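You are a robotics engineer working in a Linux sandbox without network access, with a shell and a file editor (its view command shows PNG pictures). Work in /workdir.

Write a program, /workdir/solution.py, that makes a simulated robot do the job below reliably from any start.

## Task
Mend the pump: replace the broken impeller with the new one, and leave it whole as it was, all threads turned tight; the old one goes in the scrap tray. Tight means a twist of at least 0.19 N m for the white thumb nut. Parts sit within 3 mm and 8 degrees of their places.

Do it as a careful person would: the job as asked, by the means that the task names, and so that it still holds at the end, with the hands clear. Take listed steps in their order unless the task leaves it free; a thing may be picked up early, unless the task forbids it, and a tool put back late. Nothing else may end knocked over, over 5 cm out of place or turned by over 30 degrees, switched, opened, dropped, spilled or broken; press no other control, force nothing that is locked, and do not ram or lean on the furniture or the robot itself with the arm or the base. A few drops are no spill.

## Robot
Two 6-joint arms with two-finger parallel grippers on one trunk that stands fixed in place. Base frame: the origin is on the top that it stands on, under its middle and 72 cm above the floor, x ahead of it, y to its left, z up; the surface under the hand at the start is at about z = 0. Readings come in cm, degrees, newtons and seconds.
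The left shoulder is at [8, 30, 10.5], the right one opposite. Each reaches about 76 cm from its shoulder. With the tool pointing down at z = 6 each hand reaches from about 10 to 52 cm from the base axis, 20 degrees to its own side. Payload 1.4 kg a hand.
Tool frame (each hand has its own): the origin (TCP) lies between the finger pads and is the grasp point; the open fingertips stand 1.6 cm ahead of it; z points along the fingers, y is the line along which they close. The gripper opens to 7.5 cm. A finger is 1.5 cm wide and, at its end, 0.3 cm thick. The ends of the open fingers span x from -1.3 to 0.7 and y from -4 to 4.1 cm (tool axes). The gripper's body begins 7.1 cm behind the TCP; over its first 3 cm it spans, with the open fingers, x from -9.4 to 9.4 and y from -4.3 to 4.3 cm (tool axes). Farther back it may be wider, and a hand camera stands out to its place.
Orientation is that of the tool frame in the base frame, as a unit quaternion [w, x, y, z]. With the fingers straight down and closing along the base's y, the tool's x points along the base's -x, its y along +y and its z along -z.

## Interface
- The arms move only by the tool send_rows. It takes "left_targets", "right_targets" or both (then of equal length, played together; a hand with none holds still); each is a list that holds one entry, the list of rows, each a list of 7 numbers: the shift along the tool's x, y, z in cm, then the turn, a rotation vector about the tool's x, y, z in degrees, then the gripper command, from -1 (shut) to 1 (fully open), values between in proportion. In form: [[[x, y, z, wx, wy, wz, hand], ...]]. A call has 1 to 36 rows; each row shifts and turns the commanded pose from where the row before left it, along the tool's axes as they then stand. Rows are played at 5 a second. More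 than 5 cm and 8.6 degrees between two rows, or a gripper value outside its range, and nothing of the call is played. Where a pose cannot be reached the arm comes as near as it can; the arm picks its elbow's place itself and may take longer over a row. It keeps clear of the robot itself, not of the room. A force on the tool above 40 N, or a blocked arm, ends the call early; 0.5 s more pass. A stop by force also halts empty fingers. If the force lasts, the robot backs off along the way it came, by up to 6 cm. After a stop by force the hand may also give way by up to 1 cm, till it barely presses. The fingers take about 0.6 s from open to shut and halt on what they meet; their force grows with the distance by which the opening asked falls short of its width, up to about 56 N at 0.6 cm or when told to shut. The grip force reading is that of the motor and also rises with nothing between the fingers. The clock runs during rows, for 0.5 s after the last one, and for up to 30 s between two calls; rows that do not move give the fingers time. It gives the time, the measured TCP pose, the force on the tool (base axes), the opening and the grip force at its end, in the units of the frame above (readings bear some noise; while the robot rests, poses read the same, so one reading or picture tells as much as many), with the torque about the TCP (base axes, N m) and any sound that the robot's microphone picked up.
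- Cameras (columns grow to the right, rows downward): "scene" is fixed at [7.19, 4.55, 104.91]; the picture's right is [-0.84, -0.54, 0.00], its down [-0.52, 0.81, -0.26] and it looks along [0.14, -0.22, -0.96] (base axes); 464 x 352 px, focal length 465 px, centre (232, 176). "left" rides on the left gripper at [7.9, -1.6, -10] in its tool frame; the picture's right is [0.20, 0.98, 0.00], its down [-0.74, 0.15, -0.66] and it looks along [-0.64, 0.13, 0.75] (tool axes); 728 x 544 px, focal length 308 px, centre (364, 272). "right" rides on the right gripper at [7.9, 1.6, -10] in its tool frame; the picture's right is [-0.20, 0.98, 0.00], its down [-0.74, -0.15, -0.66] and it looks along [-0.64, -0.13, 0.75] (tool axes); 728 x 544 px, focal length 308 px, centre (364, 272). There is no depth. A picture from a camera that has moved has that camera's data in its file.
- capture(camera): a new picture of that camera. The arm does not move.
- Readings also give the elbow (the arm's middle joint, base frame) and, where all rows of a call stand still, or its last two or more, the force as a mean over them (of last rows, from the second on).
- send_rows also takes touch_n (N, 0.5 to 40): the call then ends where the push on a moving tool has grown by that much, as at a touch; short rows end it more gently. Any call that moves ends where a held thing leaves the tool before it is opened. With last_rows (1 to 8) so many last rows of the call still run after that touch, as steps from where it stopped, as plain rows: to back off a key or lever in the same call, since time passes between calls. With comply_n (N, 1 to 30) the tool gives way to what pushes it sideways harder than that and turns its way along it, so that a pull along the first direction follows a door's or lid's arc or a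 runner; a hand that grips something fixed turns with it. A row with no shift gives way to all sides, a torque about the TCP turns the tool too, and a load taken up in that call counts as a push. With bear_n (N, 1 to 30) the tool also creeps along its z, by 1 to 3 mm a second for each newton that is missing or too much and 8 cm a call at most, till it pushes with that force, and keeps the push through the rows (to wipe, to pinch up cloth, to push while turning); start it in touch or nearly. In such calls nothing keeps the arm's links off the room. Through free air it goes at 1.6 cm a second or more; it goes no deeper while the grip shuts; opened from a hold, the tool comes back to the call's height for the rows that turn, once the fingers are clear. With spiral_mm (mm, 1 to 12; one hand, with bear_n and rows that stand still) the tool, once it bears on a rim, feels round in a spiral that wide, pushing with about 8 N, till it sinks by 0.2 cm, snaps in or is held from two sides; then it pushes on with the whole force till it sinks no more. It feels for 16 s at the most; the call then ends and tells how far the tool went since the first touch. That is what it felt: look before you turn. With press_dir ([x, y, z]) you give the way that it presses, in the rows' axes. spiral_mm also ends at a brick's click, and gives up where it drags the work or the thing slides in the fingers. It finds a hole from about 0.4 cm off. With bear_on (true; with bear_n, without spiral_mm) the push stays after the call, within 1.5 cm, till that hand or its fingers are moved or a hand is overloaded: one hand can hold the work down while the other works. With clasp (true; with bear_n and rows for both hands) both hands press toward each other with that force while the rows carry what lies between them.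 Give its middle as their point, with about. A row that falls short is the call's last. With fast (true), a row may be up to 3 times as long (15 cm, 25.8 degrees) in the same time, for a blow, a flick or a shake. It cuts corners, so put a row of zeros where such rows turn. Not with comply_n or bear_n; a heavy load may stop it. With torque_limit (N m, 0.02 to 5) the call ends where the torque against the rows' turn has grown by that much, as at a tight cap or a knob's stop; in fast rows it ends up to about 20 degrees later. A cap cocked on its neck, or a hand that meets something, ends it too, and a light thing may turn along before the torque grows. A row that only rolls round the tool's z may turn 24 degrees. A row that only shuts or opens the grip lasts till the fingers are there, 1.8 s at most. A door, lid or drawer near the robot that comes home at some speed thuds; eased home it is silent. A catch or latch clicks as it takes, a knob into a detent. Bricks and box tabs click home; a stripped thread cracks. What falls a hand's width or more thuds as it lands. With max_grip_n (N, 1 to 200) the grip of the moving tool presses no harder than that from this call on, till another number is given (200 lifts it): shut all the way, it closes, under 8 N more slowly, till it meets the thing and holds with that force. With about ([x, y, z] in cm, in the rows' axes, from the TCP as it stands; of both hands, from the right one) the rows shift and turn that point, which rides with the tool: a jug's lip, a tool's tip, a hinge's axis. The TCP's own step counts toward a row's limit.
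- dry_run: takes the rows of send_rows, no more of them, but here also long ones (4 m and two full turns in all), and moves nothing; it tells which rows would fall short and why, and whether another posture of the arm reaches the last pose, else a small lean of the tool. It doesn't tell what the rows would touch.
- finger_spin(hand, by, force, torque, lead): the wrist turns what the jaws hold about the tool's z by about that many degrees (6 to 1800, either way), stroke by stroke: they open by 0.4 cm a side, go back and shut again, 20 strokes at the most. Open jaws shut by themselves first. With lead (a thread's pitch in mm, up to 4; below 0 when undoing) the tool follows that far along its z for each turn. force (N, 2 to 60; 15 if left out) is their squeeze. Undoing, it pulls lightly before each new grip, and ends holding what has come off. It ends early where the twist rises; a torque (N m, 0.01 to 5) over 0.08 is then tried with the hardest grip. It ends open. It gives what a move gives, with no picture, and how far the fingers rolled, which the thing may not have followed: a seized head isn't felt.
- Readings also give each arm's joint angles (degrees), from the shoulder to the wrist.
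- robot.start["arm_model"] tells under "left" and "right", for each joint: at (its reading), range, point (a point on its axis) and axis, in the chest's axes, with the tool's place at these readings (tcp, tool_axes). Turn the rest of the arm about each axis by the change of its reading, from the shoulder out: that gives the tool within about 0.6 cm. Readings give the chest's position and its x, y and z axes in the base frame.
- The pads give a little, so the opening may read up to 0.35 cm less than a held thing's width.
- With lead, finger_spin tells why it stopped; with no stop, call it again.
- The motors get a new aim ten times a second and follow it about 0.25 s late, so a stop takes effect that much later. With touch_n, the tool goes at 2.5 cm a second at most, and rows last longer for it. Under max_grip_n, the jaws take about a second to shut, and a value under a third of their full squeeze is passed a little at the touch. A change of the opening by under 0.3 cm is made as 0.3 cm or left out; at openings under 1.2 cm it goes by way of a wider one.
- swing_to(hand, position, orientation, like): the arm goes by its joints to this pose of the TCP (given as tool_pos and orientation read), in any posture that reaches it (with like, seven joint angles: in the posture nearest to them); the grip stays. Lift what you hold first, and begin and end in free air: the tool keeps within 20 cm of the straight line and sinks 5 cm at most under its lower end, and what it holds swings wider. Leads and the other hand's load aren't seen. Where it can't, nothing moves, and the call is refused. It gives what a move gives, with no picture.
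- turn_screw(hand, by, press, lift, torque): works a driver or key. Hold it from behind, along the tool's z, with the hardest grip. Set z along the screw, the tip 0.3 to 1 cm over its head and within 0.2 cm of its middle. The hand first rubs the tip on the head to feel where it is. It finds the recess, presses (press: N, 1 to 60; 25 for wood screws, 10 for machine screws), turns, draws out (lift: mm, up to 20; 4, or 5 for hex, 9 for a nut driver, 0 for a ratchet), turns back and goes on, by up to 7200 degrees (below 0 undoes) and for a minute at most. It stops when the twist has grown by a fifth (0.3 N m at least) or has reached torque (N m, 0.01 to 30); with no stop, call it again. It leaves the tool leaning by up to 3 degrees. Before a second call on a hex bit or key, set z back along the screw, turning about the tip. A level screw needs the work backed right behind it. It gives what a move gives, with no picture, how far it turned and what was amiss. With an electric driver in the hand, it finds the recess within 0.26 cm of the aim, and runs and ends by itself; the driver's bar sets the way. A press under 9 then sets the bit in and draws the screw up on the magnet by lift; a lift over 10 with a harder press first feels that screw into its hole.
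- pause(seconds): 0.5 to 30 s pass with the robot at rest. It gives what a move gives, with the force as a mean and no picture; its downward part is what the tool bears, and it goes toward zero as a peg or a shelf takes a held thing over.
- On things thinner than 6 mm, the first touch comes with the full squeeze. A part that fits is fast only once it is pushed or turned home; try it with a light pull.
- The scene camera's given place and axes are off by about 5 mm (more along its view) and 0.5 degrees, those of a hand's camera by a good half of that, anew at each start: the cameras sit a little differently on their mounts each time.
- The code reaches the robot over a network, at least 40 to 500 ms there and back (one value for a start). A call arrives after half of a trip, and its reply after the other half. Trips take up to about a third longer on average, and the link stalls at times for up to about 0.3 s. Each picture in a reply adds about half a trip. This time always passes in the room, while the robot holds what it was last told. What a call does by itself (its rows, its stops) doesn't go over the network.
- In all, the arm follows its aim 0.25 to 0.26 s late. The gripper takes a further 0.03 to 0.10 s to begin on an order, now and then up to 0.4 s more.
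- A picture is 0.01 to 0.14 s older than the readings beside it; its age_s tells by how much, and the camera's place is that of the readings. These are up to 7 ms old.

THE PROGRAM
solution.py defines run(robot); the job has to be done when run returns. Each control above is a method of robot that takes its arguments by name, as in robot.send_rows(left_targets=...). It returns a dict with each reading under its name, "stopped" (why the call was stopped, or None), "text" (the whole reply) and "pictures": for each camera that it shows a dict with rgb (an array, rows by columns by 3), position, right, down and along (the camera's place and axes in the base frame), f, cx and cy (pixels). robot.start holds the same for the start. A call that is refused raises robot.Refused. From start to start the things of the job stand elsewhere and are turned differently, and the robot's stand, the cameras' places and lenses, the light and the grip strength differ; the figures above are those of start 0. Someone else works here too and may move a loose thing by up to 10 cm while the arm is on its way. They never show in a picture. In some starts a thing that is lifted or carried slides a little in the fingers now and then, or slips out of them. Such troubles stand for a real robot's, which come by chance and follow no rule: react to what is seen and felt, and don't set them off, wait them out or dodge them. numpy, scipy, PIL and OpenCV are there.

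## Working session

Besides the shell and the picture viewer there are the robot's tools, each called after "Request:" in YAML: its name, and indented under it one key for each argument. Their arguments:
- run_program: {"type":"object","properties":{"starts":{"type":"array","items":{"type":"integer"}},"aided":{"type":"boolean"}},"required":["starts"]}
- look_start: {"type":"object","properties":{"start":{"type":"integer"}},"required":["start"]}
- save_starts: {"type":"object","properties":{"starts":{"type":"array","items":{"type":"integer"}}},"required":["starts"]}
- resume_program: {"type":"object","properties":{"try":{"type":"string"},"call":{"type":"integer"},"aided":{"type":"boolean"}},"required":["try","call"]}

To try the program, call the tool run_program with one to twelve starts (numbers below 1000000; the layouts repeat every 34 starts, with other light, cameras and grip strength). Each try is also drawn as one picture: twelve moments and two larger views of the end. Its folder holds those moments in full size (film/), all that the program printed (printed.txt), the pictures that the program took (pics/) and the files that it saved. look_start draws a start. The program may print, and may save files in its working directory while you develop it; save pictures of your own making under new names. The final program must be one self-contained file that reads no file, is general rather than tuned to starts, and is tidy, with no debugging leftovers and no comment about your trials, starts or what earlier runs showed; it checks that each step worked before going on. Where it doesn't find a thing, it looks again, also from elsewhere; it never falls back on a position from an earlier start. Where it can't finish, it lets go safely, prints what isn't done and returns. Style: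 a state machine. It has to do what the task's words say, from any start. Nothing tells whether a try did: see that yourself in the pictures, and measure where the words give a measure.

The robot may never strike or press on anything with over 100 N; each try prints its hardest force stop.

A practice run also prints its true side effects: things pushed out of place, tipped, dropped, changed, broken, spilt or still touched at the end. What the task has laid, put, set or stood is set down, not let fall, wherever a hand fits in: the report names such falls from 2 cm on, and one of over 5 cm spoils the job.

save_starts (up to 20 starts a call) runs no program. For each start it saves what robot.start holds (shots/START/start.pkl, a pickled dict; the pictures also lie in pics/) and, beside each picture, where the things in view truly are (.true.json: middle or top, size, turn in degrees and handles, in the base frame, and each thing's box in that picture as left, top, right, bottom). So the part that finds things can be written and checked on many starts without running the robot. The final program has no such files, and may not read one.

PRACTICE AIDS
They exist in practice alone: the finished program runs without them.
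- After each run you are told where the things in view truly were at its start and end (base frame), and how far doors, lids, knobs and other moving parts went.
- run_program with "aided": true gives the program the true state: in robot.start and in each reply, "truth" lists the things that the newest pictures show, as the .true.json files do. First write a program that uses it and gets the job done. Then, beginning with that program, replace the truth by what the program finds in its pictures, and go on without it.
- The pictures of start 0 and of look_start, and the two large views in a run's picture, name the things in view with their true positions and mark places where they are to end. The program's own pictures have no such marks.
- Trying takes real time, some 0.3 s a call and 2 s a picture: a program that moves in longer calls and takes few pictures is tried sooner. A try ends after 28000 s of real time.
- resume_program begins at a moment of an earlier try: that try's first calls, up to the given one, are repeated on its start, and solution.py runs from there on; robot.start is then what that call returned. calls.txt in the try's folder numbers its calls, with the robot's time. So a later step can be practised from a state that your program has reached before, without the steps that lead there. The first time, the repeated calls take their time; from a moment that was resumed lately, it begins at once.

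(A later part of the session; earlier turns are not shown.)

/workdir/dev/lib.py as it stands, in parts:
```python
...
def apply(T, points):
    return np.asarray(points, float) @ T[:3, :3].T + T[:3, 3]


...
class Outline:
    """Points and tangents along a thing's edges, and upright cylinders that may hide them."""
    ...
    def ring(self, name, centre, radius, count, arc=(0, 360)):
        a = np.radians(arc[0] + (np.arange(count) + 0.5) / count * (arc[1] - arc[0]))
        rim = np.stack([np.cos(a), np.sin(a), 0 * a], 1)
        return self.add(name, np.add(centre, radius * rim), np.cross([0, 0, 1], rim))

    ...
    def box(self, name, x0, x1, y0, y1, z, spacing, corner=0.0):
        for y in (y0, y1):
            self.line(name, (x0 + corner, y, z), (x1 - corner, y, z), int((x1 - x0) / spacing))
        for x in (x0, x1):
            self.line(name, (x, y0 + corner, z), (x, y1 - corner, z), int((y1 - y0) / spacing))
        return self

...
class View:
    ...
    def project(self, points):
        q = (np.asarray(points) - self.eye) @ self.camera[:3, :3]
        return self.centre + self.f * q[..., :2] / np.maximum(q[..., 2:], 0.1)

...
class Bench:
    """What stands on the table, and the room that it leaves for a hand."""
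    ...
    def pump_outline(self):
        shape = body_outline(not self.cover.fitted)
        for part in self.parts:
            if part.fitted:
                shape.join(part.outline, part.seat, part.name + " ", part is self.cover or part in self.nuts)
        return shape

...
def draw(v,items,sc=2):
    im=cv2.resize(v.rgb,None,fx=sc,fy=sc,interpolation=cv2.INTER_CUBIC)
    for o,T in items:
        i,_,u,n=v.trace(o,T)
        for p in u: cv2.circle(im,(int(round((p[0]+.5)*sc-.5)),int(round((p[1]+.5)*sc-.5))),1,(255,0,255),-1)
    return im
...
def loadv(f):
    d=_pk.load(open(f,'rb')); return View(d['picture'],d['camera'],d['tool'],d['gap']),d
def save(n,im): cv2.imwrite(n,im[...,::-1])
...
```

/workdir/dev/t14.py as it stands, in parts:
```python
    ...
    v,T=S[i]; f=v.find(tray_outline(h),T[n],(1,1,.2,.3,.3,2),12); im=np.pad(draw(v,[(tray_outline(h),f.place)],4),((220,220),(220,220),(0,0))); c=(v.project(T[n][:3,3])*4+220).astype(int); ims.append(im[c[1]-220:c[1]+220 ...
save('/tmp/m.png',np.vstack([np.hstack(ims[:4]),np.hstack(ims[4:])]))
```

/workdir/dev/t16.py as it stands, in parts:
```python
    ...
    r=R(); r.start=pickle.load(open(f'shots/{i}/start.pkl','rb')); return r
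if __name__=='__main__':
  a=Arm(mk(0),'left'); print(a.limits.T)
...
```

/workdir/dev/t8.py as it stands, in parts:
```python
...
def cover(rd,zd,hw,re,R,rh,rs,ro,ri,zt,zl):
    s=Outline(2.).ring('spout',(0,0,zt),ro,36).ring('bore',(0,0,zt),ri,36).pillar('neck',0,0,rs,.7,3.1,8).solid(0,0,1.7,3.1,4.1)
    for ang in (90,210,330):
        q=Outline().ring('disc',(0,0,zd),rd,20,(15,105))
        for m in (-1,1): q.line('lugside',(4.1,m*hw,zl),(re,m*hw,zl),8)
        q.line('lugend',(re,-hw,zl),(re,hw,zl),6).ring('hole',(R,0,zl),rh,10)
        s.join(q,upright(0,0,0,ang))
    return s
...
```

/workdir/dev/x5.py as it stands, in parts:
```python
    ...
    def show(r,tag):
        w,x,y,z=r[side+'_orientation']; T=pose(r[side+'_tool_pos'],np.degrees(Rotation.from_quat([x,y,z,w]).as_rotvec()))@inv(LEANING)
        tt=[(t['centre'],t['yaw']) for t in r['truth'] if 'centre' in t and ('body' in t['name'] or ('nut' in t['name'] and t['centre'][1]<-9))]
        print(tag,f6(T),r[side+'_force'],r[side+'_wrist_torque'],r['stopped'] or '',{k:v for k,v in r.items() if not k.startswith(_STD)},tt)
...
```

```bash
cd /workdir; sed -n '/== fit_new_impeller/,/== screw_on_nut/p' runs/017_start8/log.txt | cut -c1-230 | grep -v hues
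```

```text
== fit_new_impeller #158 t=453.4
  #162 see new impeller 0.77 n=154 (24.58 44.84 0.52 | 0.0 -0.1 78.3) | new[25.7,44.4,1.9]y-100t0 tray[25.7,44.4,0.6]y-100t0
  #164 see new impeller 0.74 n=151 (24.45 44.79 0.52 | -0.1 -0.2 78.1) | new[25.7,44.4,1.9]y-100t0 tray[25.7,44.4,0.6]y-100t0
  #166 t=470.3 shut (24.35 44.86 2.27 | 0.3 0.3 26.6) lag=[ 0.23 -0.04 -0.1 ] F=[1.8 0.6 1.8] Tz=-0.01 gap=1.67   | new[25.6,44.5,1.9]y-100t0 tray[25.7,44.4,0.6]y-100t0
  #169 see load 0.61 n=115 (23.54 18.92 12.05 | 0.2 -0.6 33.6) | body[24.1,19.6,5.2]y-26t0 new[24.4,19.4,13.3]y-146t1
  #169 see pump 0.69 n=212 (23.38 19.05 0.14 | 0.0 0.2 -26.7) | body[24.1,19.6,5.2]y-26t0 new[24.4,19.4,13.3]y-146t1
  #173 see load 0.66 n=116 (23.45 19.07 10.82 | 0.4 0.1 33.4) | body[24.1,19.6,5.2]y-26t0 new[24.3,19.5,12.1]y-146t0
  #173 see pump 0.69 n=210 (23.39 19.09 0.12 | -0.1 0.2 -26.6) | body[24.1,19.6,5.2]y-26t0 new[24.3,19.5,12.1]y-146t0
  #173 lined (array([-0.02, -0.03,  4.18,  0.23, -0.12,  0.12]), 481.4)
  #174 t=488.5 lower (23.21 19.26 8.47 | 0.4 0.7 -18.7) lag=[0. 0. 0.] F=[-1.4  0.3 -1.3] Tz=0.01 gap=1.67 stopped in row 31 (left hand): the force on the tool changed by as muc  | body[24.1,19.6,5.2]y-26t0 new[24.2,19.6,8.0]y-146
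  #174 height 0.1
  #175 t=490.6 press (23.18 19.23 8.42 | 0.4 0.7 -18.8) lag=[0. 0. 0.] F=[-2.4  1.8  8.9] Tz=0.01 gap=1.67   | body[24.1,19.6,5.2]y-26t0 new[24.2,19.6,8.0]y-146t0
  #175 height 0.05
  #177 see pump 0.86 n=202 (23.33 19.09 0.18 | -0.1 -0.0 -26.6) | body[24.1,19.6,5.2]y-26t0 new[24.2,19.6,8.0]y-146t0
  #177 see seated 0.76 n=154 (23.31 19.12 6.73 | -0.1 0.0 -26.8) | body[24.1,19.6,5.2]y-26t0 new[24.2,19.6,8.0]y-146t0
  #177 proud [-0.01  0.01  0.05 -0.14 -0.05 -0.28]
== fit_cap #177 t=493.0
  #180 see cap 0.59 n=54 (38.99 18.60 -0.46 | -0.0 0.1 -73.8) | cap[40.0,19.0,0.8]y-72t0
  #182 see search 0.80 n=54 (39.52 18.48 -0.49 | 0.0 -0.1 -73.8) | cap[40.0,19.0,0.8]y-72t0
  #184 see cap 0.72 n=54 (39.02 18.62 -0.49 | -0.1 -0.0 -73.8) | cap[40.0,19.0,0.8]y-72t0
  #186 see cap 0.70 n=54 (38.98 18.63 -0.45 | -0.1 -0.0 -73.8) | cap[40.0,19.0,0.8]y-72t0
  #188 t=512.5 shut (38.82 18.71 -0.18 | 0.6 0.2 -58.5) lag=[ 0.22 -0.15  0.22] F=[ 1.2 -0.8  0.8] Tz=0.03 gap=1.55   | cap[39.9,18.9,0.8]y-72t0
  #191 see load 0.52 n=29 (23.54 18.97 11.98 | 0.1 0.7 -27.1) | body[24.1,19.6,5.2]y-26t0 new[24.2,19.6,8.0]y-146t0 cap[24.3,19.5,12.6]y-27t0
  #191 see pump 0.82 n=213 (23.34 19.07 0.18 | 0.0 0.2 -26.7) | body[24.1,19.6,5.2]y-26t0 new[24.2,19.6,8.0]y-146t0 cap[24.3,19.5,12.6]y-27t0
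  #195 see load 0.69 n=29 (23.37 19.07 10.90 | 0.6 0.5 -27.2) | body[24.1,19.6,5.2]y-26t0 new[24.2,19.6,8.0]y-146t0 cap[24.2,19.5,11.6]y-27t1
  #195 see pump 0.85 n=204 (23.34 19.09 0.14 | 0.0 0.1 -26.8) | body[24.1,19.6,5.2]y-26t0 new[24.2,19.6,8.0]y-146t0 cap[24.2,19.5,11.6]y-27t1
  #195 lined (array([ 0.01, -0.01,  1.26,  0.24,  0.67, -0.46]), 522.6)
  #196 t=525.9 lower (23.14 19.23 10.00 | 0.3 -0.2 -11.6) lag=[0. 0. 0.] F=[ 1.5 -1.2  3.9] Tz=-0.01 gap=1.55 stopped in row 11 (left hand): the force on the tool changed by as muc  | body[24.1,19.6,5.2]y-26t0 new[24.2,19.6,8.0]y-
  #196 height 0.1
  #197 t=527.9 press (22.92 19.29 9.39 | 0.5 -0.2 -11.8) lag=[0. 0. 0.] F=[-3.4  3.1 28.8] Tz=-0.05 gap=1.55  {'heard': 'snap'} | body[24.1,19.6,5.2]y-26t0 new[24.2,19.6,8.0]y-146t0 cap[24.1,19.6,10.3]y-27t1
  #197 height -0.51
  #199 see pump 0.83 n=201 (23.34 19.14 0.18 | -0.0 0.1 -26.5) | body[24.1,19.6,5.2]y-26t0 new[24.2,19.6,8.0]y-146t0 cap[24.1,19.6,10.3]y-27t0
  #199 see seated 0.96 n=54 (23.34 19.16 9.66 | 0.0 0.2 -26.5) | body[24.1,19.6,5.2]y-26t0 new[24.2,19.6,8.0]y-146t0 cap[24.1,19.6,10.3]y-27t0
  #199 proud [-0.01  0.01 -0.02 -0.04  0.16 -0.  ]
== fit_cover #199 t=530.3
  #202 see cover 0.90 n=188 (38.74 30.58 -0.42 | 0.1 -0.4 -13.2) | cover[39.8,31.7,2.1]y-12t0
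  #204 see cover 0.90 n=168 (38.62 30.62 -0.44 | 0.1 -0.3 -13.1) | cover[39.8,31.7,2.1]y-12t0
  #208 t=544.8 shut (38.68 30.68 0.80 | 0.3 0.0 -9.1) lag=[-0.39 -0.    0.46] F=[-0.1 -0.1  0.5] Tz=0.02 gap=3.38   | cover[39.8,31.7,2.1]y-12t0
  #211 see load 0.83 n=163 (23.98 18.77 11.56 | -0.4 -0.8 -26.5) | body[24.1,19.6,5.2]y-26t0 new[24.2,19.6,8.0]y-146t0 cover[25.2,20.3,13.6]y-25t1
  #211 see pump 0.78 n=120 (23.36 19.05 0.11 | -0.0 0.1 -26.7) | body[24.1,19.6,5.2]y-26t0 new[24.2,19.6,8.0]y-146t0 cover[25.2,20.3,13.6]y-25t1
  #219 see load 0.80 n=163 (23.43 19.13 9.77 | 0.5 0.2 -26.5) | body[24.1,19.6,5.2]y-26t0 new[24.2,19.6,8.0]y-146t0 cover[24.7,20.6,11.8]y-26t1
  #219 see pump 0.71 n=105 (23.36 19.11 0.15 | -0.1 0.3 -26.5) | body[24.1,19.6,5.2]y-26t0 new[24.2,19.6,8.0]y-146t0 cover[24.7,20.6,11.8]y-26t1
  #219 lined (array([-0.  ,  0.01,  1.69,  0.21,  0.27,  0.08]), 561.0)
  #220 t=563.1 lower (23.35 19.19 10.54 | 0.5 0.5 -22.5) lag=[0. 0. 0.] F=[-0.9  0.3 -2.2] Tz=0.0 gap=3.38 stopped in row 6 (left hand): the force on the tool changed by as much  | body[24.1,19.6,5.2]y-26t0 new[24.2,19.6,8.0]y-146
  #220 height 1.29
  #221 t=581.8 press (23.30 18.91 9.09 | 0.4 0.6 -21.5) lag=[0. 0. 0.] F=[ 3.6 -0.9  8.3] Tz=0.01 gap=3.38  {'the left tool went since the first touch': [0.06, -0.16, -0.07]} | body[24.1,19.6,5.2]y-26t0 new[24.2,19.6,8.0]y-146t0 c
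  #222 t=583.9 press (23.28 18.87 9.06 | 0.2 0.5 -21.5) lag=[0. 0. 0.] F=[ 2.7  1.8 11.8] Tz=0.0 gap=3.38   | body[24.1,19.6,5.2]y-26t0 new[24.2,19.6,8.0]y-146t0 cover[24.6,20.4,10.0]y-26t0
  #222 height -0.19
  #224 see pump 0.77 n=224 (23.43 18.93 0.07 | 0.3 -0.2 -26.7) | body[24.1,19.6,5.2]y-26t0 new[24.2,19.6,8.0]y-146t0 cover[24.6,20.4,10.0]y-26t0 cap[24.1,19.6,10.3]y-27t0
  #224 see seated 0.78 n=179 (23.42 18.88 7.96 | -0.1 -0.1 -26.8) | body[24.1,19.6,5.2]y-26t0 new[24.2,19.6,8.0]y-146t0 cover[24.6,20.4,10.0]y-26t0 cap[24.1,19.6,10.3]y-27t0
  #224 proud [ 0.01 -0.01 -0.01 -0.03 -0.13 -0.09]
== screw_on_nut #224 t=586.3
```

```bash
cd /workdir; sed -n '/== screw_on_nut/,$p' runs/017_start8/log.txt | cut -c1-215 | grep -v hues | sed -e 's/body.*//' -e 's/stopped in row/row/' | head -75
```

```text
== screw_on_nut #224 t=586.3
  #227 see thumb nut 1 0.78 n=60 (22.74 4.98 -0.17 | -0.0 -0.1 -16.9) | nut[24.0,5.6,0.8]y-84t0
  #229 see thumb nut 1 0.73 n=60 (22.67 4.98 -0.15 | 0.0 -0.2 -16.9) | nut[24.0,5.6,0.8]y-84t0
  #232 t=598.8 shut (22.61 5.01 0.17 | 0.2 0.1 -6.1) lag=[0.69 0.12 0.04] F=[0.  1.1 3.4] Tz=-0.07 gap=2.33   | nut[24.0,5.6,0.8]y-84t0
  #235 see load 0.67 n=39 (25.78 23.61 12.70 | 0.3 2.2 -26.1) | nut[26.5,23.8,13.4]y-93t0
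  #235 see pump 0.83 n=202 (23.49 19.28 0.06 | 0.2 -0.5 -26.7) | 
  #240 see load 0.79 n=39 (25.80 24.18 9.63 | 0.7 -0.0 50.9) | nut[26.7,24.3,10.4]y-16t1
  #240 see pump 0.81 n=155 (23.24 19.58 -0.02 | 1.0 -0.4 -26.7) | 
  #240 lined (array([ 0.02, -0.29,  1.12,  0.41, -0.4 , -0.  ]), 611.9)
  #247 see load 0.87 n=39 (25.64 24.46 9.63 | 0.7 -0.2 50.9) | nut[26.5,24.6,10.3]y-16t1
  #247 see pump 0.76 n=153 (23.25 19.54 0.02 | 0.8 -0.4 -26.7) | 
  #247 lined (array([ 0.12,  0.06,  1.09,  0.26, -0.64, -0.02]), 621.0)
  #250 see load 0.85 n=39 (25.63 24.36 9.64 | 0.5 -0.2 50.8) | nut[26.5,24.5,10.3]y-16t1
  #250 see pump 0.78 n=156 (23.24 19.53 0.03 | 0.8 -0.3 -26.8) | 
  #250 lined (array([ 0.07, -0.  ,  1.06,  0.17, -0.5 ,  0.1 ]), 624.2)
  #251 t=626.6 lower (25.55 24.17 9.45 | 0.4 -0.4 61.4) lag=[0. 0. 0.] F=[-2.6  1.6  0.6] Tz=0.01 gap=2.33 row 7 (left hand): the force on the tool changed by as much  | nut[26.5,24.5,9.8]y-15t0
  #251 height 0.56
  #252 t=630.5 started (25.69 24.25 9.34 | -0.1 0.2 -106.8) lag=[-0.03  0.07 -0.1 ] F=[-2.2 -0.1  3.5] Tz=0.05 gap=2.33   | nut[26.5,24.5,9.8]y177t0
  #253 t=632.1 pull (25.74 24.29 9.46 | -0.1 0.6 -108.2) lag=[-0.07  0.07  0.32] F=[ -3.2  -0.4 -13.1] Tz=0.0 gap=2.33   | nut[26.5,24.5,9.8]y176t0
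  #255 see pump 0.67 n=207 (23.25 19.33 0.10 | -0.3 0.2 -26.8) | 
  #257 t=641.0 stroke (25.79 24.25 9.28 | 0.1 0.2 -105.5) lag=[-0.09 -0.02  0.11] F=[-1.9 -2.   0.9] Tz=0.08 gap=2.36   | nut[26.6,24.5,9.8]y8t0
  #259 t=647.9 stroke (25.80 24.33 9.24 | 0.4 -0.0 -105.3) lag=[-0.09 -0.09  0.09] F=[-2.4 -1.1 -0.1] Tz=0.11 gap=2.36   | nut[26.6,24.5,9.7]y-159t0
  #261 t=655.3 stroke (25.82 24.33 9.20 | 0.4 0.1 -105.3) lag=[-0.12 -0.09  0.09] F=[-1.8 -1.4  0. ] Tz=0.11 gap=2.33   | nut[26.6,24.5,9.7]y32t0
  #262 see pump 0.62 n=209 (23.28 19.29 0.12 | -0.4 0.1 -27.1) | 
  #264 t=662.4 stroke (25.80 24.25 9.15 | 0.5 0.0 -105.1) lag=[-0.06 -0.05  0.11] F=[-2.7  0.2  0.4] Tz=0.08 gap=2.39   | nut[26.6,24.5,9.6]y-135t0
  #266 t=669.7 stroke (25.84 24.34 9.15 | 0.8 -0.2 -105.3) lag=[-0.1  -0.14  0.07] F=[-0.5  0.2  0.5] Tz=0.06 gap=2.33   | nut[26.6,24.5,9.6]y59t0
  #268 t=677.0 stroke (25.86 24.24 9.08 | 0.6 -0.2 -105.3) lag=[-0.1  -0.04  0.09] F=[-1.4 -0.3 -0.6] Tz=0.1 gap=2.39   | nut[26.6,24.5,9.5]y-109t0
  #269 see pump 0.69 n=211 (23.28 19.27 0.13 | 0.4 -0.4 -27.5) | 
  #271 t=684.7 stroke (25.90 24.43 9.04 | 1.5 -0.2 -105.1) lag=[-0.2  -0.4   0.08] F=[-3.8 -0.3  0.3] Tz=0.04 gap=2.36   | nut[26.6,24.5,9.5]y85t0
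  #273 t=691.6 stroke (25.91 24.44 8.99 | 1.4 -0.4 -105.1) lag=[-0.2  -0.41  0.09] F=[-1.8 -0.4 -0.1] Tz=0.09 gap=2.36   | nut[26.7,24.5,9.4]y-84t0
  #275 t=699.4 stroke (25.93 24.48 8.98 | 1.4 -0.5 -105.0) lag=[-0.23 -0.45  0.05] F=[ 0.9 -0.7  0.1] Tz=0.07 gap=2.39   | nut[26.7,24.5,9.4]y109t0
  #276 see pump 0.72 n=210 (23.29 19.32 0.15 | -0.3 -0.0 -27.5) | 
  #278 t=708.9 stroke (25.92 24.34 8.89 | 0.7 0.0 -105.6) lag=[-0.15 -0.14  0.12] F=[-2.7  1.8  0.6] Tz=0.06 gap=2.33   | nut[26.7,24.5,9.3]y-59t0
  #280 t=718.4 stroke (25.96 24.35 8.85 | 0.6 -0.3 -105.3) lag=[-0.18 -0.15  0.11] F=[ 0.7 -1.7 -0.4] Tz=0.07 gap=2.39   | nut[26.7,24.5,9.3]y133t0
  #282 t=727.8 stroke (25.91 24.33 8.84 | 0.6 -0.1 -101.4) lag=[0. 0. 0.] F=[4.  1.  2.3] Tz=-0.27 gap=2.33 row 23 (left hand): the torque grew by the amount asked; th  | nut[26.7,24.5,9.3]y-28t0
  #283 t=731.4 stroke (25.66 24.22 8.87 | 0.2 0.1 3.7) lag=[ 0.11 -0.02  0.05] F=[ 0.1 -0.5  0.4] Tz=0.24 gap=2.39   | nut[26.7,24.5,9.3]y-28t0
  #284 t=732.6 twist (25.66 24.21 8.88 | 0.3 0.2 0.7) lag=[ 0.11 -0.01  0.05] F=[ 1.4 -0.3  2.2] Tz=0.41 gap=2.39   | nut[26.7,24.5,9.3]y-31t0
  #286 see pump 0.69 n=235 (23.42 19.39 0.11 | 0.3 -0.3 -27.9) | 
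  #286 see seated 0.64 n=59 (25.90 24.13 8.60 | 0.1 0.2 -27.9) | nut[26.7,24.5,9.2]y-31t0
  #286 proud [-0.01  0.02 -0.   -0.01  0.22  0.  ]
== screw_on_nut #286 t=735.1
  #289 see thumb nut 2 0.77 n=60 (35.78 12.54 -0.48 | -0.1 -0.1 -109.1) | nut[37.0,13.1,0.8]y-25t0
  #291 see thumb nut 2 0.80 n=60 (35.78 12.60 -0.49 | -0.0 0.2 -109.1) | nut[37.0,13.1,0.8]y-25t0
  #295 t=750.0 shut (35.81 12.48 -0.23 | 0.2 -0.0 -120.4) lag=[-0.54 -0.46 -0.04] F=[-0.9  0.  -0.1] Tz=0.03 gap=2.39   | nut[36.9,13.0,0.8]y-25t0
  #298 see load 0.68 n=41 (18.51 18.52 13.11 | 0.1 0.4 -26.3) | nut[19.4,19.1,13.6]y57t1
  #298 see pump 0.75 n=251 (23.48 18.85 0.26 | 0.2 -0.2 -27.7) | 
  #306 see load 0.71 n=42 (18.07 18.74 9.98 | 0.6 -0.5 60.5) | nut[19.1,19.3,10.6]y144t1
  #306 see pump 0.88 n=190 (23.27 19.03 0.26 | 0.6 -0.2 -27.9) | 
  #306 lined (array([ 0.03, -0.25,  1.16, -0.15, -0.6 ,  0.01]), 767.3)
  #311 see load 0.69 n=42 (17.88 18.86 9.98 | 0.4 -0.6 60.2) | nut[18.9,19.4,10.6]y144t1
  #311 see pump 0.89 n=189 (23.25 19.01 0.26 | 0.5 -0.2 -27.9) | 
  #311 lined (array([ 0.07, -0.02,  1.16, -0.34, -0.56, -0.28]), 773.4)
  #312 t=775.9 lower (17.72 18.71 9.48 | 0.5 -0.0 49.1) lag=[0. 0. 0.] F=[-0.9 -0.1 -0.8] Tz=-0.03 gap=2.36 row 7 (left hand): the force on the tool changed by as much  | nut[18.8,19.3,9.8]y147t0
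  #312 height 0.46
  #313 t=779.9 started (17.95 18.76 9.39 | -0.3 -0.3 -129.8) lag=[-0.01  0.08 -0.11] F=[-1.  -1.   7.3] Tz=0.07 gap=2.36   | nut[18.8,19.3,9.8]y-31t0
  #314 t=781.6 pull (17.96 18.78 9.54 | -0.3 -0.1 -130.6) lag=[0.01 0.08 0.29] F=[ -3.   -0.4 -12.4] Tz=0.02 gap=2.36   | nut[18.9,19.3,9.8]y-32t0
  #316 see pump 0.66 n=235 (23.06 18.80 0.06 | -0.3 0.4 -27.8) | 
  #318 t=790.0 stroke (18.07 18.94 9.26 | 0.9 -0.5 -132.5) lag=[-0.33 -0.27  0.08] F=[0.5 0.9 0. ] Tz=0.06 gap=2.33   | nut[18.8,19.3,9.8]y152t0
  #320 t=797.2 stroke (18.07 18.94 9.20 | 1.1 -0.6 -132.6) lag=[-0.33 -0.27  0.09] F=[-0.9  0.4 -0.3] Tz=0.05 gap=2.33   | nut[18.8,19.3,9.7]y-26t0
  #322 t=804.3 stroke (18.07 18.93 9.14 | 1.1 -0.6 -132.5) lag=[-0.33 -0.26  0.1 ] F=[-0.7  0.3  0.6] Tz=0.07 gap=2.33   | nut[18.8,19.3,9.7]y156t0
  #323 see pump 0.63 n=237 (22.95 18.58 0.11 | -0.7 0.7 -27.7) | 
  #325 t=812.2 stroke (18.23 19.04 9.17 | 1.7 -1.1 -132.5) lag=[-0.57 -0.54  0.08] F=[-1.2  1.4 -0.7] Tz=0.04 gap=2.33   | nut[18.8,19.3,9.6]y-24t0
  #327 t=819.8 stroke (18.14 18.93 9.10 | 1.6 -1.0 -132.5) lag=[-0.48 -0.43  0.09] F=[-1.8  2.5  0.7] Tz=0.12 gap=2.33   | nut[18.8,19.3,9.6]y156t0
  #329 t=827.3 stroke (18.13 18.96 9.10 | 1.6 -1.1 -132.4) lag=[-0.46 -0.45  0.04] F=[1.1 1.8 0.3] Tz=0.07 gap=2.33   | nut[18.8,19.3,9.5]y-24t0
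  #330 see pump 0.64 n=238 (22.93 18.52 0.09 | -0.7 0.7 -27.6) | 
  #332 t=835.6 stroke (18.21 19.00 8.99 | 1.8 -1.4 -132.4) lag=[-0.57 -0.55  0.07] F=[-2.4  1.3 -0.8] Tz=0.05 gap=2.33   | nut[18.8,19.3,9.5]y156t0
  #334 t=843.6 stroke (18.23 19.03 8.94 | 1.9 -1.3 -132.4) lag=[-0.59 -0.59  0.07] F=[-1.   1.2 -0.6] Tz=0.05 gap=2.33   | nut[18.8,19.3,9.4]y-23t0
  #336 t=850.8 stroke (18.16 18.96 8.90 | 1.7 -1.2 -132.6) lag=[-0.52 -0.51  0.07] F=[-0.6  1.3 -0.1] Tz=0.05 gap=2.36   | nut[18.8,19.3,9.4]y158t0
  #337 see pump 0.70 n=240 (22.99 18.55 0.08 | -0.6 0.6 -27.6) | 
  #339 t=860.7 stroke (18.20 18.97 8.83 | 1.5 -1.1 -132.7) lag=[-0.52 -0.51  0.08] F=[-1.5  0.8  1. ] Tz=0.04 gap=2.33   | nut[18.8,19.3,9.3]y-23t0
  #341 t=871.1 stroke (18.17 18.95 8.78 | 1.3 -1.2 -132.5) lag=[-0.5  -0.49  0.07] F=[-0.6  0.   0.7] Tz=0.16 gap=2.33   | nut[18.8,19.3,9.3]y155t0
  #343 t=876.6 stroke (17.39 18.53 8.87 | 0.1 0.8 22.9) lag=[0. 0. 0.] F=[0.1 2.2 1. ] Tz=-0.3 gap=2.36 row 4 (left hand): the torque grew by the amount asked; the  | nut[18.8,19.3,9.3]y133t0
  #344 t=879.9 stroke (17.71 18.69 8.91 | 0.8 0.0 -23.6) lag=[-0.03 -0.24 -0.06] F=[-1.6 -0.1  1.1] Tz=0.42 gap=2.39   | nut[18.8,19.2,9.3]y132t0
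  #345 t=880.9 twist (17.75 18.69 8.92 | 0.5 -0.1 -27.4) lag=[-0.07 -0.24 -0.06] F=[ 0.4 -2.6  1.3] Tz=0.4 gap=2.36   | nut[18.8,19.2,9.3]y130t0
  #347 see pump 0.77 n=313 (23.33 18.71 0.30 | -0.4 -0.4 -27.4) | 
```

View /workdir/runs/017_start8/film.png

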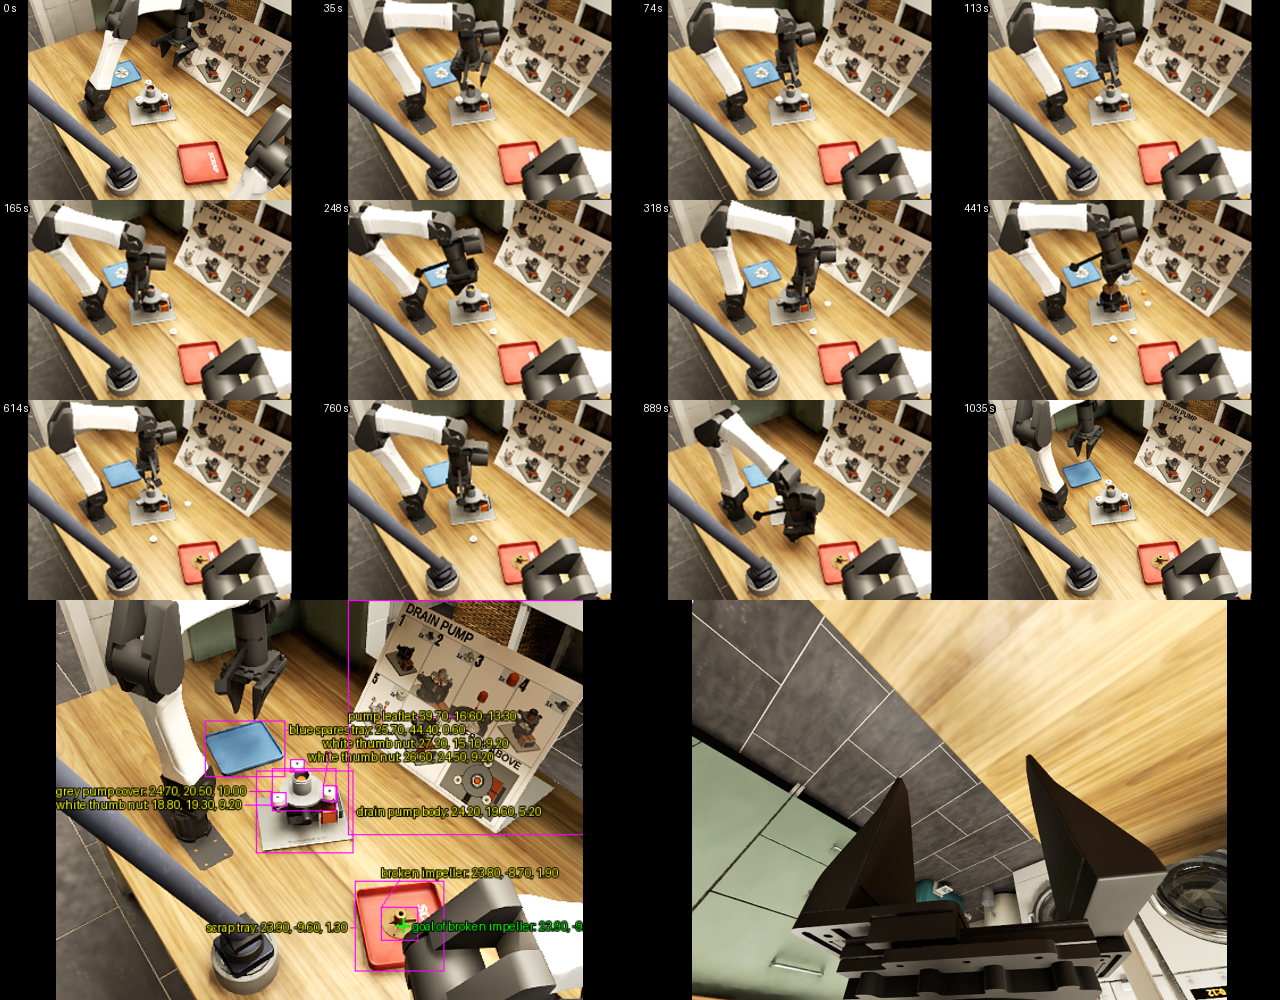

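```bash
cd /workdir; grep "see pump\|^==" runs/017_start18/log.txt | cut -c1-95 | awk 'NR>12' | sed -n '1,12p;13~3p' | head -30; sed -n '/== fit_cover/,$p' runs/017_start18/log.txt | cut -c1-250 | grep -v hues | sed -e 's/stopped in row/row/' -e 's/new\[[^ ]* //' -e 's/the force on the tool.*|/|/' | head -32
```

```text
  #82 see pump 0.67 n=210 (32.25 -6.58 0.11 | 0.5 -0.0 -49.6) | body[32.5,-6.5,5.2]y-49t0 cover
  #86 see pump 0.70 n=211 (32.23 -6.64 0.11 | 0.3 -0.0 -49.0) | body[32.4,-6.5,5.2]y-49t0 cover
== take_off_nut #98 t=347.1
  #101 see pump 0.89 n=241 (32.41 -6.76 -0.00 | -0.4 0.1 -50.0) | body[32.4,-6.5,5.2]y-49t0 cov
  #107 see pump 0.74 n=215 (32.15 -6.92 0.04 | -0.7 -0.1 -49.0) | body[32.4,-6.5,5.2]y-49t0 cov
  #111 see pump 0.67 n=214 (32.05 -6.85 0.04 | -0.0 0.4 -48.7) | body[32.4,-6.5,5.2]y-49t0 cove
  #115 see pump 0.68 n=223 (32.11 -6.97 0.01 | -0.7 0.2 -48.8) | body[32.4,-6.5,5.2]y-49t0 cove
== take_off_nut #127 t=463.2
== take_off_cover #127 t=463.2
  #130 see pump 0.83 n=225 (32.37 -6.62 0.02 | -0.0 -0.0 -49.9) | body[32.4,-6.5,5.2]y-49t0 cov
  #132 see pump 0.79 n=214 (32.32 -6.57 0.03 | -0.1 -0.1 -49.9) | body[32.4,-6.5,5.2]y-49t0 cov
  #138 see pump 0.86 n=125 (32.33 -6.62 0.16 | -0.1 -0.4 -50.1) | body[32.4,-6.5,5.2]y-49t0 cov
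== take_off_cap #143 t=498.5
  #154 see pump 0.88 n=190 (32.27 -6.66 0.21 | -0.4 -0.1 -50.1) | body[32.4,-6.5,5.2]y-49t0 cap
  #164 see pump 0.82 n=206 (32.24 -6.66 0.20 | -0.5 -0.2 -50.2) | body[32.4,-6.5,5.2]y-49t0 bro
  #186 see pump 0.81 n=200 (32.25 -6.72 0.20 | 0.1 0.5 -49.9) | body[32.4,-6.5,5.2]y-49t0 new[3
  #205 see pump 0.73 n=197 (32.36 -6.78 0.15 | -0.4 0.0 -50.3) | body[32.4,-6.5,5.2]y-49t0 new[
  #221 see pump 0.89 n=193 (32.32 -6.70 0.17 | -0.3 -0.2 -50.1) | body[32.4,-6.5,5.2]y-49t0 new
== fit_cover #229 t=695.1
  #254 see pump 0.28 n=116 (31.84 -5.81 0.11 | 0.1 0.1 -41.5) | cover[32.6,-4.8,10.5]y-46t13
  #279 see pump 0.25 n=116 (31.93 -6.53 0.13 | -0.5 -0.3 -41.6) | cover[32.6,-5.0,10.4]y-46t14
  #300 see pump 0.27 n=83 (31.24 -6.00 0.19 | 0.0 0.1 -54.8) | cover[32.4,-5.2,10.4]y-46t14
== fit_cover #229 t=695.1
  #232 see cover 0.89 n=179 (39.03 -24.86 -0.15 | -0.6 0.2 -82.9) | cover[40.4,-24.2,2.1]y-82t0
  #234 see cover 0.83 n=158 (39.02 -24.87 -0.15 | -0.8 0.1 -83.0) | cover[40.4,-24.2,2.1]y-82t0
  #238 t=713.6 shut (39.04 -24.75 1.19 | -0.2 0.1 8.8) lag=[-0.14 -0.21  1.14] F=[3.3 0.9 0. ] Tz=0.03 gap=3.41   | cover[40.4,-24.2,2.1]y-82t0
  #241 see load 0.16 n=154 (35.13 -8.83 11.54 | -8.2 -3.9 -51.9) | cover[36.0,-8.6,12.1]y-50t10
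  #241 see pump 0.71 n=139 (31.60 -5.76 0.12 | 0.4 -0.1 -49.8) | body[32.0,-6.1,5.2]y-49t0 cap[32.0,-6.1,10.3]y-52t0
  #247 see load 0.19 n=155 (34.00 -6.83 10.34 | -4.9 -8.0 -50.5) | cover[34.7,-6.4,10.7]y-47t14
  #247 see pump 0.54 n=115 (29.86 -4.41 0.14 | -0.2 -0.1 -49.6) | body[30.2,-4.5,5.2]y-48t0 cap[30.2,-4.5,10.3]y-50t0
  #247 lined (array([ 2.36,  1.23,  2.31,  4.25, -7.86,  0.09]), 730.4)
  #254 see load 0.26 n=152 (31.53 -4.48 10.09 | -0.6 -0.4 -48.2) | cover[32.6,-4.8,10.5]y-46t13
  #254 see pump 0.28 n=116 (31.84 -5.81 0.11 | 0.1 0.1 -41.5) | cover[32.6,-4.8,10.5]y-46t13
  #254 lined (array([-0.78,  0.52,  1.99,  2.04,  0.53,  1.01]), 742.1)
  #261 see load 0.21 n=151 (31.58 -4.53 9.96 | 1.0 1.2 -50.1) | cover[32.6,-4.8,10.4]y-46t13
  #261 see pump 0.24 n=110 (31.58 -5.98 0.01 | -0.2 -0.1 -40.8) | cover[32.6,-4.8,10.4]y-46t13
  #261 lined (array([-0.63,  0.46,  1.81,  1.49,  2.29,  0.24]), 753.9)
  #268 see load 0.22 n=151 (31.58 -4.69 9.96 | -0.4 2.1 -50.5) | cover[32.6,-4.9,10.4]y-47t13
  #268 see pump 0.25 n=110 (31.62 -6.08 0.01 | 0.1 -0.0 -40.7) | cover[32.6,-4.9,10.4]y-47t13
  #268 lined (array([-0.55,  0.35,  1.81,  1.12,  1.97, -0.2 ]), 765.6)
  #269 t=768.5 lower (32.02 -5.25 11.36 | 2.1 -1.1 41.5) lag=[0. 0. 0.] F=[ 2.5 -1.7  8.8] Tz=0.04 gap=3.41 row 5 (right hand): | cover[32.6,-4.9,10.4]y-47t13
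  #269 height 1.99
  #270 t=785.7 press (31.95 -5.16 11.33 | 2.7 -4.9 41.8) lag=[0. 0. 0.] F=[ 2.  -4.2  5.7] Tz=0.09 gap=3.38  {'the right tool went since the first touch': [-0.04, 0.13, -0.03], 'stops so far': 1} | cover[32.6,-4.8,10.4]y-46t13
  #279 see load 0.21 n=155 (31.86 -5.36 9.95 | -0.5 0.5 -50.4) | cover[32.6,-5.0,10.4]y-46t14
  #279 see pump 0.25 n=116 (31.93 -6.53 0.13 | -0.5 -0.3 -41.6) | cover[32.6,-5.0,10.4]y-46t14
  #279 lined (array([-0.13,  0.32,  1.84,  1.09,  0.4 , -0.27]), 799.6)
  #286 see load 0.26 n=152 (31.83 -5.42 9.90 | -0.5 1.0 -50.4) | cover[32.5,-5.1,10.4]y-46t14
  #286 see pump 0.25 n=102 (31.31 -5.36 0.21 | 0.1 0.1 -46.5) | cover[32.5,-5.1,10.4]y-46t14
  #286 lined (array([-0.14,  0.16,  1.81,  0.53,  0.56, -0.03]), 811.6)
  #293 see load 0.21 n=155 (31.37 -5.68 9.83 | -0.1 0.3 -51.3) | cover[32.5,-5.1,10.4]y-46t14
  #293 see pump 0.25 n=89 (31.13 -5.53 0.17 | 0.2 0.2 -58.7) | cover[32.5,-5.1,10.4]y-46t14
  #293 lined (array([-0.13,  0.01,  1.79, -0.03,  0.37, -0.09]), 823.4)
  #300 see load 0.21 n=153 (31.58 -5.54 9.83 | -1.2 1.9 -50.5) | cover[32.4,-5.2,10.4]y-46t14
  #300 see pump 0.27 n=83 (31.24 -6.00 0.19 | 0.0 0.1 -54.8) | cover[32.4,-5.2,10.4]y-46t14
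```

```bash
cd /workdir; awk '/== screw_on_nut/{n++} n>=2' runs/017_start7/log.txt | cut -c1-250 | grep -v hues | sed -e 's/stopped in row/row/' -e 's/body.*//' -e 's/the force on the tool.*|/|/' | head -36
```

```text
== screw_on_nut #309 t=901.6
  #312 see thumb nut 2 0.92 n=60 (11.92 0.90 0.48 | 0.3 0.1 78.8) | nut[12.6,0.4,0.8]y14t0
  #314 see thumb nut 2 0.87 n=60 (11.92 0.88 0.47 | 0.3 0.0 78.8) | nut[12.6,0.4,0.8]y14t0
  #318 t=920.1 shut (11.91 0.87 0.76 | -0.1 0.0 69.5) lag=[ 0.78  1.01 -0.02] F=[-0.2  0.4  0.7] Tz=0.03 gap=2.38   | nut[12.6,0.4,0.8]y14t0
  #321 see load 0.77 n=39 (29.79 -8.90 12.92 | -0.6 0.4 55.6) | nut[30.3,-9.0,13.6]y-9t1
  #321 see pump 0.81 n=232 (29.51 -14.00 -0.02 | 0.3 0.3 -126.2) | 
  #327 see load 0.72 n=40 (30.01 -8.76 9.65 | 0.5 -0.3 152.7) | nut[30.5,-8.7,10.4]y88t1
  #327 see pump 0.81 n=197 (29.37 -14.20 -0.05 | 0.2 0.3 -125.8) | 
  #327 lined (array([-0.09, -0.25,  1.23, -0.74,  0.03, -0.02]), 937.3)
  #333 see load 0.65 n=40 (29.85 -8.91 9.62 | 0.4 0.1 152.5) | nut[30.3,-8.8,10.3]y88t1
  #333 see pump 0.81 n=197 (29.31 -14.28 -0.04 | 0.1 0.3 -125.8) | 
  #333 lined (array([-0.04, -0.14,  1.19, -0.39, -0.19, -0.2 ]), 946.9)
  #335 see load 0.68 n=40 (29.71 -8.98 9.50 | 0.2 0.3 152.7) | nut[30.3,-9.0,10.2]y88t1
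  #335 see pump 0.76 n=198 (29.26 -14.21 -0.01 | 0.0 0.3 -125.6) | 
  #335 lined (array([-0.05,  0.02,  1.02, -0.2 , -0.46, -0.23]), 949.4)
  #336 t=952.1 lower (29.81 -8.93 9.71 | 0.2 0.7 143.5) lag=[0. 0. 0.] F=[-1.7 -0.9 -1.2] Tz=0.02 gap=2.38 row 5 (right hand): | nut[30.2,-9.1,10.1]y88t1
  #336 height 0.89
  #337 t=956.9 started (29.90 -8.58 9.58 | 0.7 -0.6 -56.1) lag=[-0.11 -0.24 -0.06] F=[-2.7 -1.5  0.8] Tz=0.03 gap=2.34   | nut[30.4,-8.9,9.9]y-100t6
  #338 t=958.8 pull (29.80 -8.77 9.91 | 0.0 -0.3 -56.3) lag=[-0.01 -0.05  0.12] F=[-2.  -1.9 -1.6] Tz=0.05 gap=2.34   | nut[30.3,-9.1,10.2]y-100t6
  #339 t=960.6 pull (29.82 -8.78 10.38 | 0.0 -0.3 -56.3) lag=[-0.03 -0.04  0.09] F=[-1.6 -1.3 -2.1] Tz=0.02 gap=2.34   | nut[30.3,-9.1,10.7]y-100t6
  #345 see load 0.69 n=39 (29.74 -8.94 9.57 | 0.6 0.8 149.5) | nut[30.2,-9.0,10.3]y97t6
  #345 see pump 0.81 n=193 (29.30 -14.09 -0.03 | 0.2 0.3 -125.7) | 
  #345 lined (array([-0.08,  0.09,  1.09, -0.21, -1.08, -0.07]), 971.6)
  #350 see load 0.67 n=39 (29.73 -8.80 9.61 | 0.7 0.5 149.6) | nut[30.2,-8.8,10.3]y97t5
  #350 see pump 0.84 n=194 (29.29 -14.09 -0.03 | 0.1 0.3 -125.5) | 
  #350 lined (array([-0.01, -0.07,  1.14, -0.49, -0.88, -0.05]), 979.4)
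  #351 t=982.1 lower (29.95 -8.73 9.74 | -1.1 -0.2 140.2) lag=[0. 0. 0.] F=[-2.8 -2.  -1.7] Tz=0.02 gap=2.34 row 5 (right hand): | nut[30.3,-8.8,10.1]y97t5
  #351 height 0.94
  #352 t=986.6 started (29.71 -9.01 9.71 | 1.3 -0.1 -58.8) lag=[ 0.13  0.24 -0.15] F=[-1.7 -3.4  3.6] Tz=0.03 gap=2.34   | nut[30.2,-9.4,10.1]y-102t5
  #353 t=988.6 pull (29.99 -8.76 10.08 | 1.7 -0.6 -59.4) lag=[-0.16 -0.    0.08] F=[-2.1 -1.3 -2.8] Tz=0.02 gap=2.34   | nut[30.5,-9.1,10.4]y-103t5
  #354 t=990.3 pull (29.92 -8.83 10.45 | 1.6 -0.5 -59.4) lag=[-0.09  0.07  0.15] F=[ 0.1 -0.6 -1.9] Tz=0.05 gap=2.34   | nut[30.4,-9.1,10.7]y-103t5
  #359 see load 0.69 n=39 (29.71 -8.86 9.62 | 0.6 1.0 149.6) | nut[30.2,-8.9,10.3]y97t4
  #359 see pump 0.85 n=193 (29.31 -14.08 -0.07 | 0.2 0.4 -125.7) | 
  #359 lined (array([ 0.  ,  0.07,  1.21, -0.07, -1.32,  0.11]), 999.7)
  #360 t=1002.4 lower (29.89 -8.75 9.75 | -2.0 -0.8 140.4) lag=[0. 0. 0.] F=[-3.  -3.  -0.6] Tz=0.02 gap=2.34 row 5 (right hand): | nut[30.2,-8.9,10.1]y97t4
  #360 height 0.99
```

```bash
cd /workdir; cat > dev/show.py <<'E'
# show.py out file:shape ... draws the saved fit (P) on saved views
from lib import *
import sys,glob
B=Bench()
def shape(n):
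    b=Bench()
    if n.startswith('pump'):
        for p in b.parts: p.fitted=False
        for ch in n[4:]:
            {'c':b.cover,'1':b.nuts[0],'2':b.nuts[1],'3':b.nuts[2],'k':b.cap,'i':b.new}[ch].fitted=True
        return b.pump_outline()
    return dict(nut=B.nuts[0].outline,cap=B.cap.outline,cover=B.cover.outline,new=B.new.outline,old=B.old.outline,blue=B.spares.outline,red=B.scrap.outline,none=Outline().ring('a',(0,0,0),0.01,1))[n]
def pic(spec,sc=1):
    f,n,*box=spec.split(':'); f=sorted(glob.glob(f))[0]; v,d=loadv(f)
    im=draw(v,[(shape(n),d['P'])] if d['P'] is not None else [],sc if not box else 3)
    if box:
        h=int(box[0]); c=v.project(apply(d['P'],shape(n).middle)).astype(int); c=np.clip(c,h,v.size-h)*3
        im=im[c[1]-3*h:c[1]+3*h,c[0]-3*h:c[0]+3*h]; im=cv2.resize(im,(544,544),interpolation=cv2.INTER_AREA)
        im=np.pad(im,((0,0),(92,92),(0,0)))
    im=np.ascontiguousarray(im); cv2.putText(im,f.split('runs/')[-1],(5,15),0,0.5,(0,255,0),1); return im
if __name__=='__main__':
    ims=[pic(s) for s in sys.argv[2:]]; c=int(sys.argv[1])
    while len(ims)%c: ims.append(0*ims[0])
    save('/tmp/m.png',np.vstack([np.hstack(ims[i:i+c]) for i in range(0,len(ims),c)]))
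E
R=runs/017_start; python3 dev/show.py 3 "${R}18/v234_*.pkl:cover" "${R}18/v241_load.pkl:cover" "${R}3/v023*.pkl:new" "${R}3/v020*.pkl:blue" "${R}5/v107*.pkl:pumpc3" "${R}2/v224*.pkl:cap:60"
```

```text
(no output)
```

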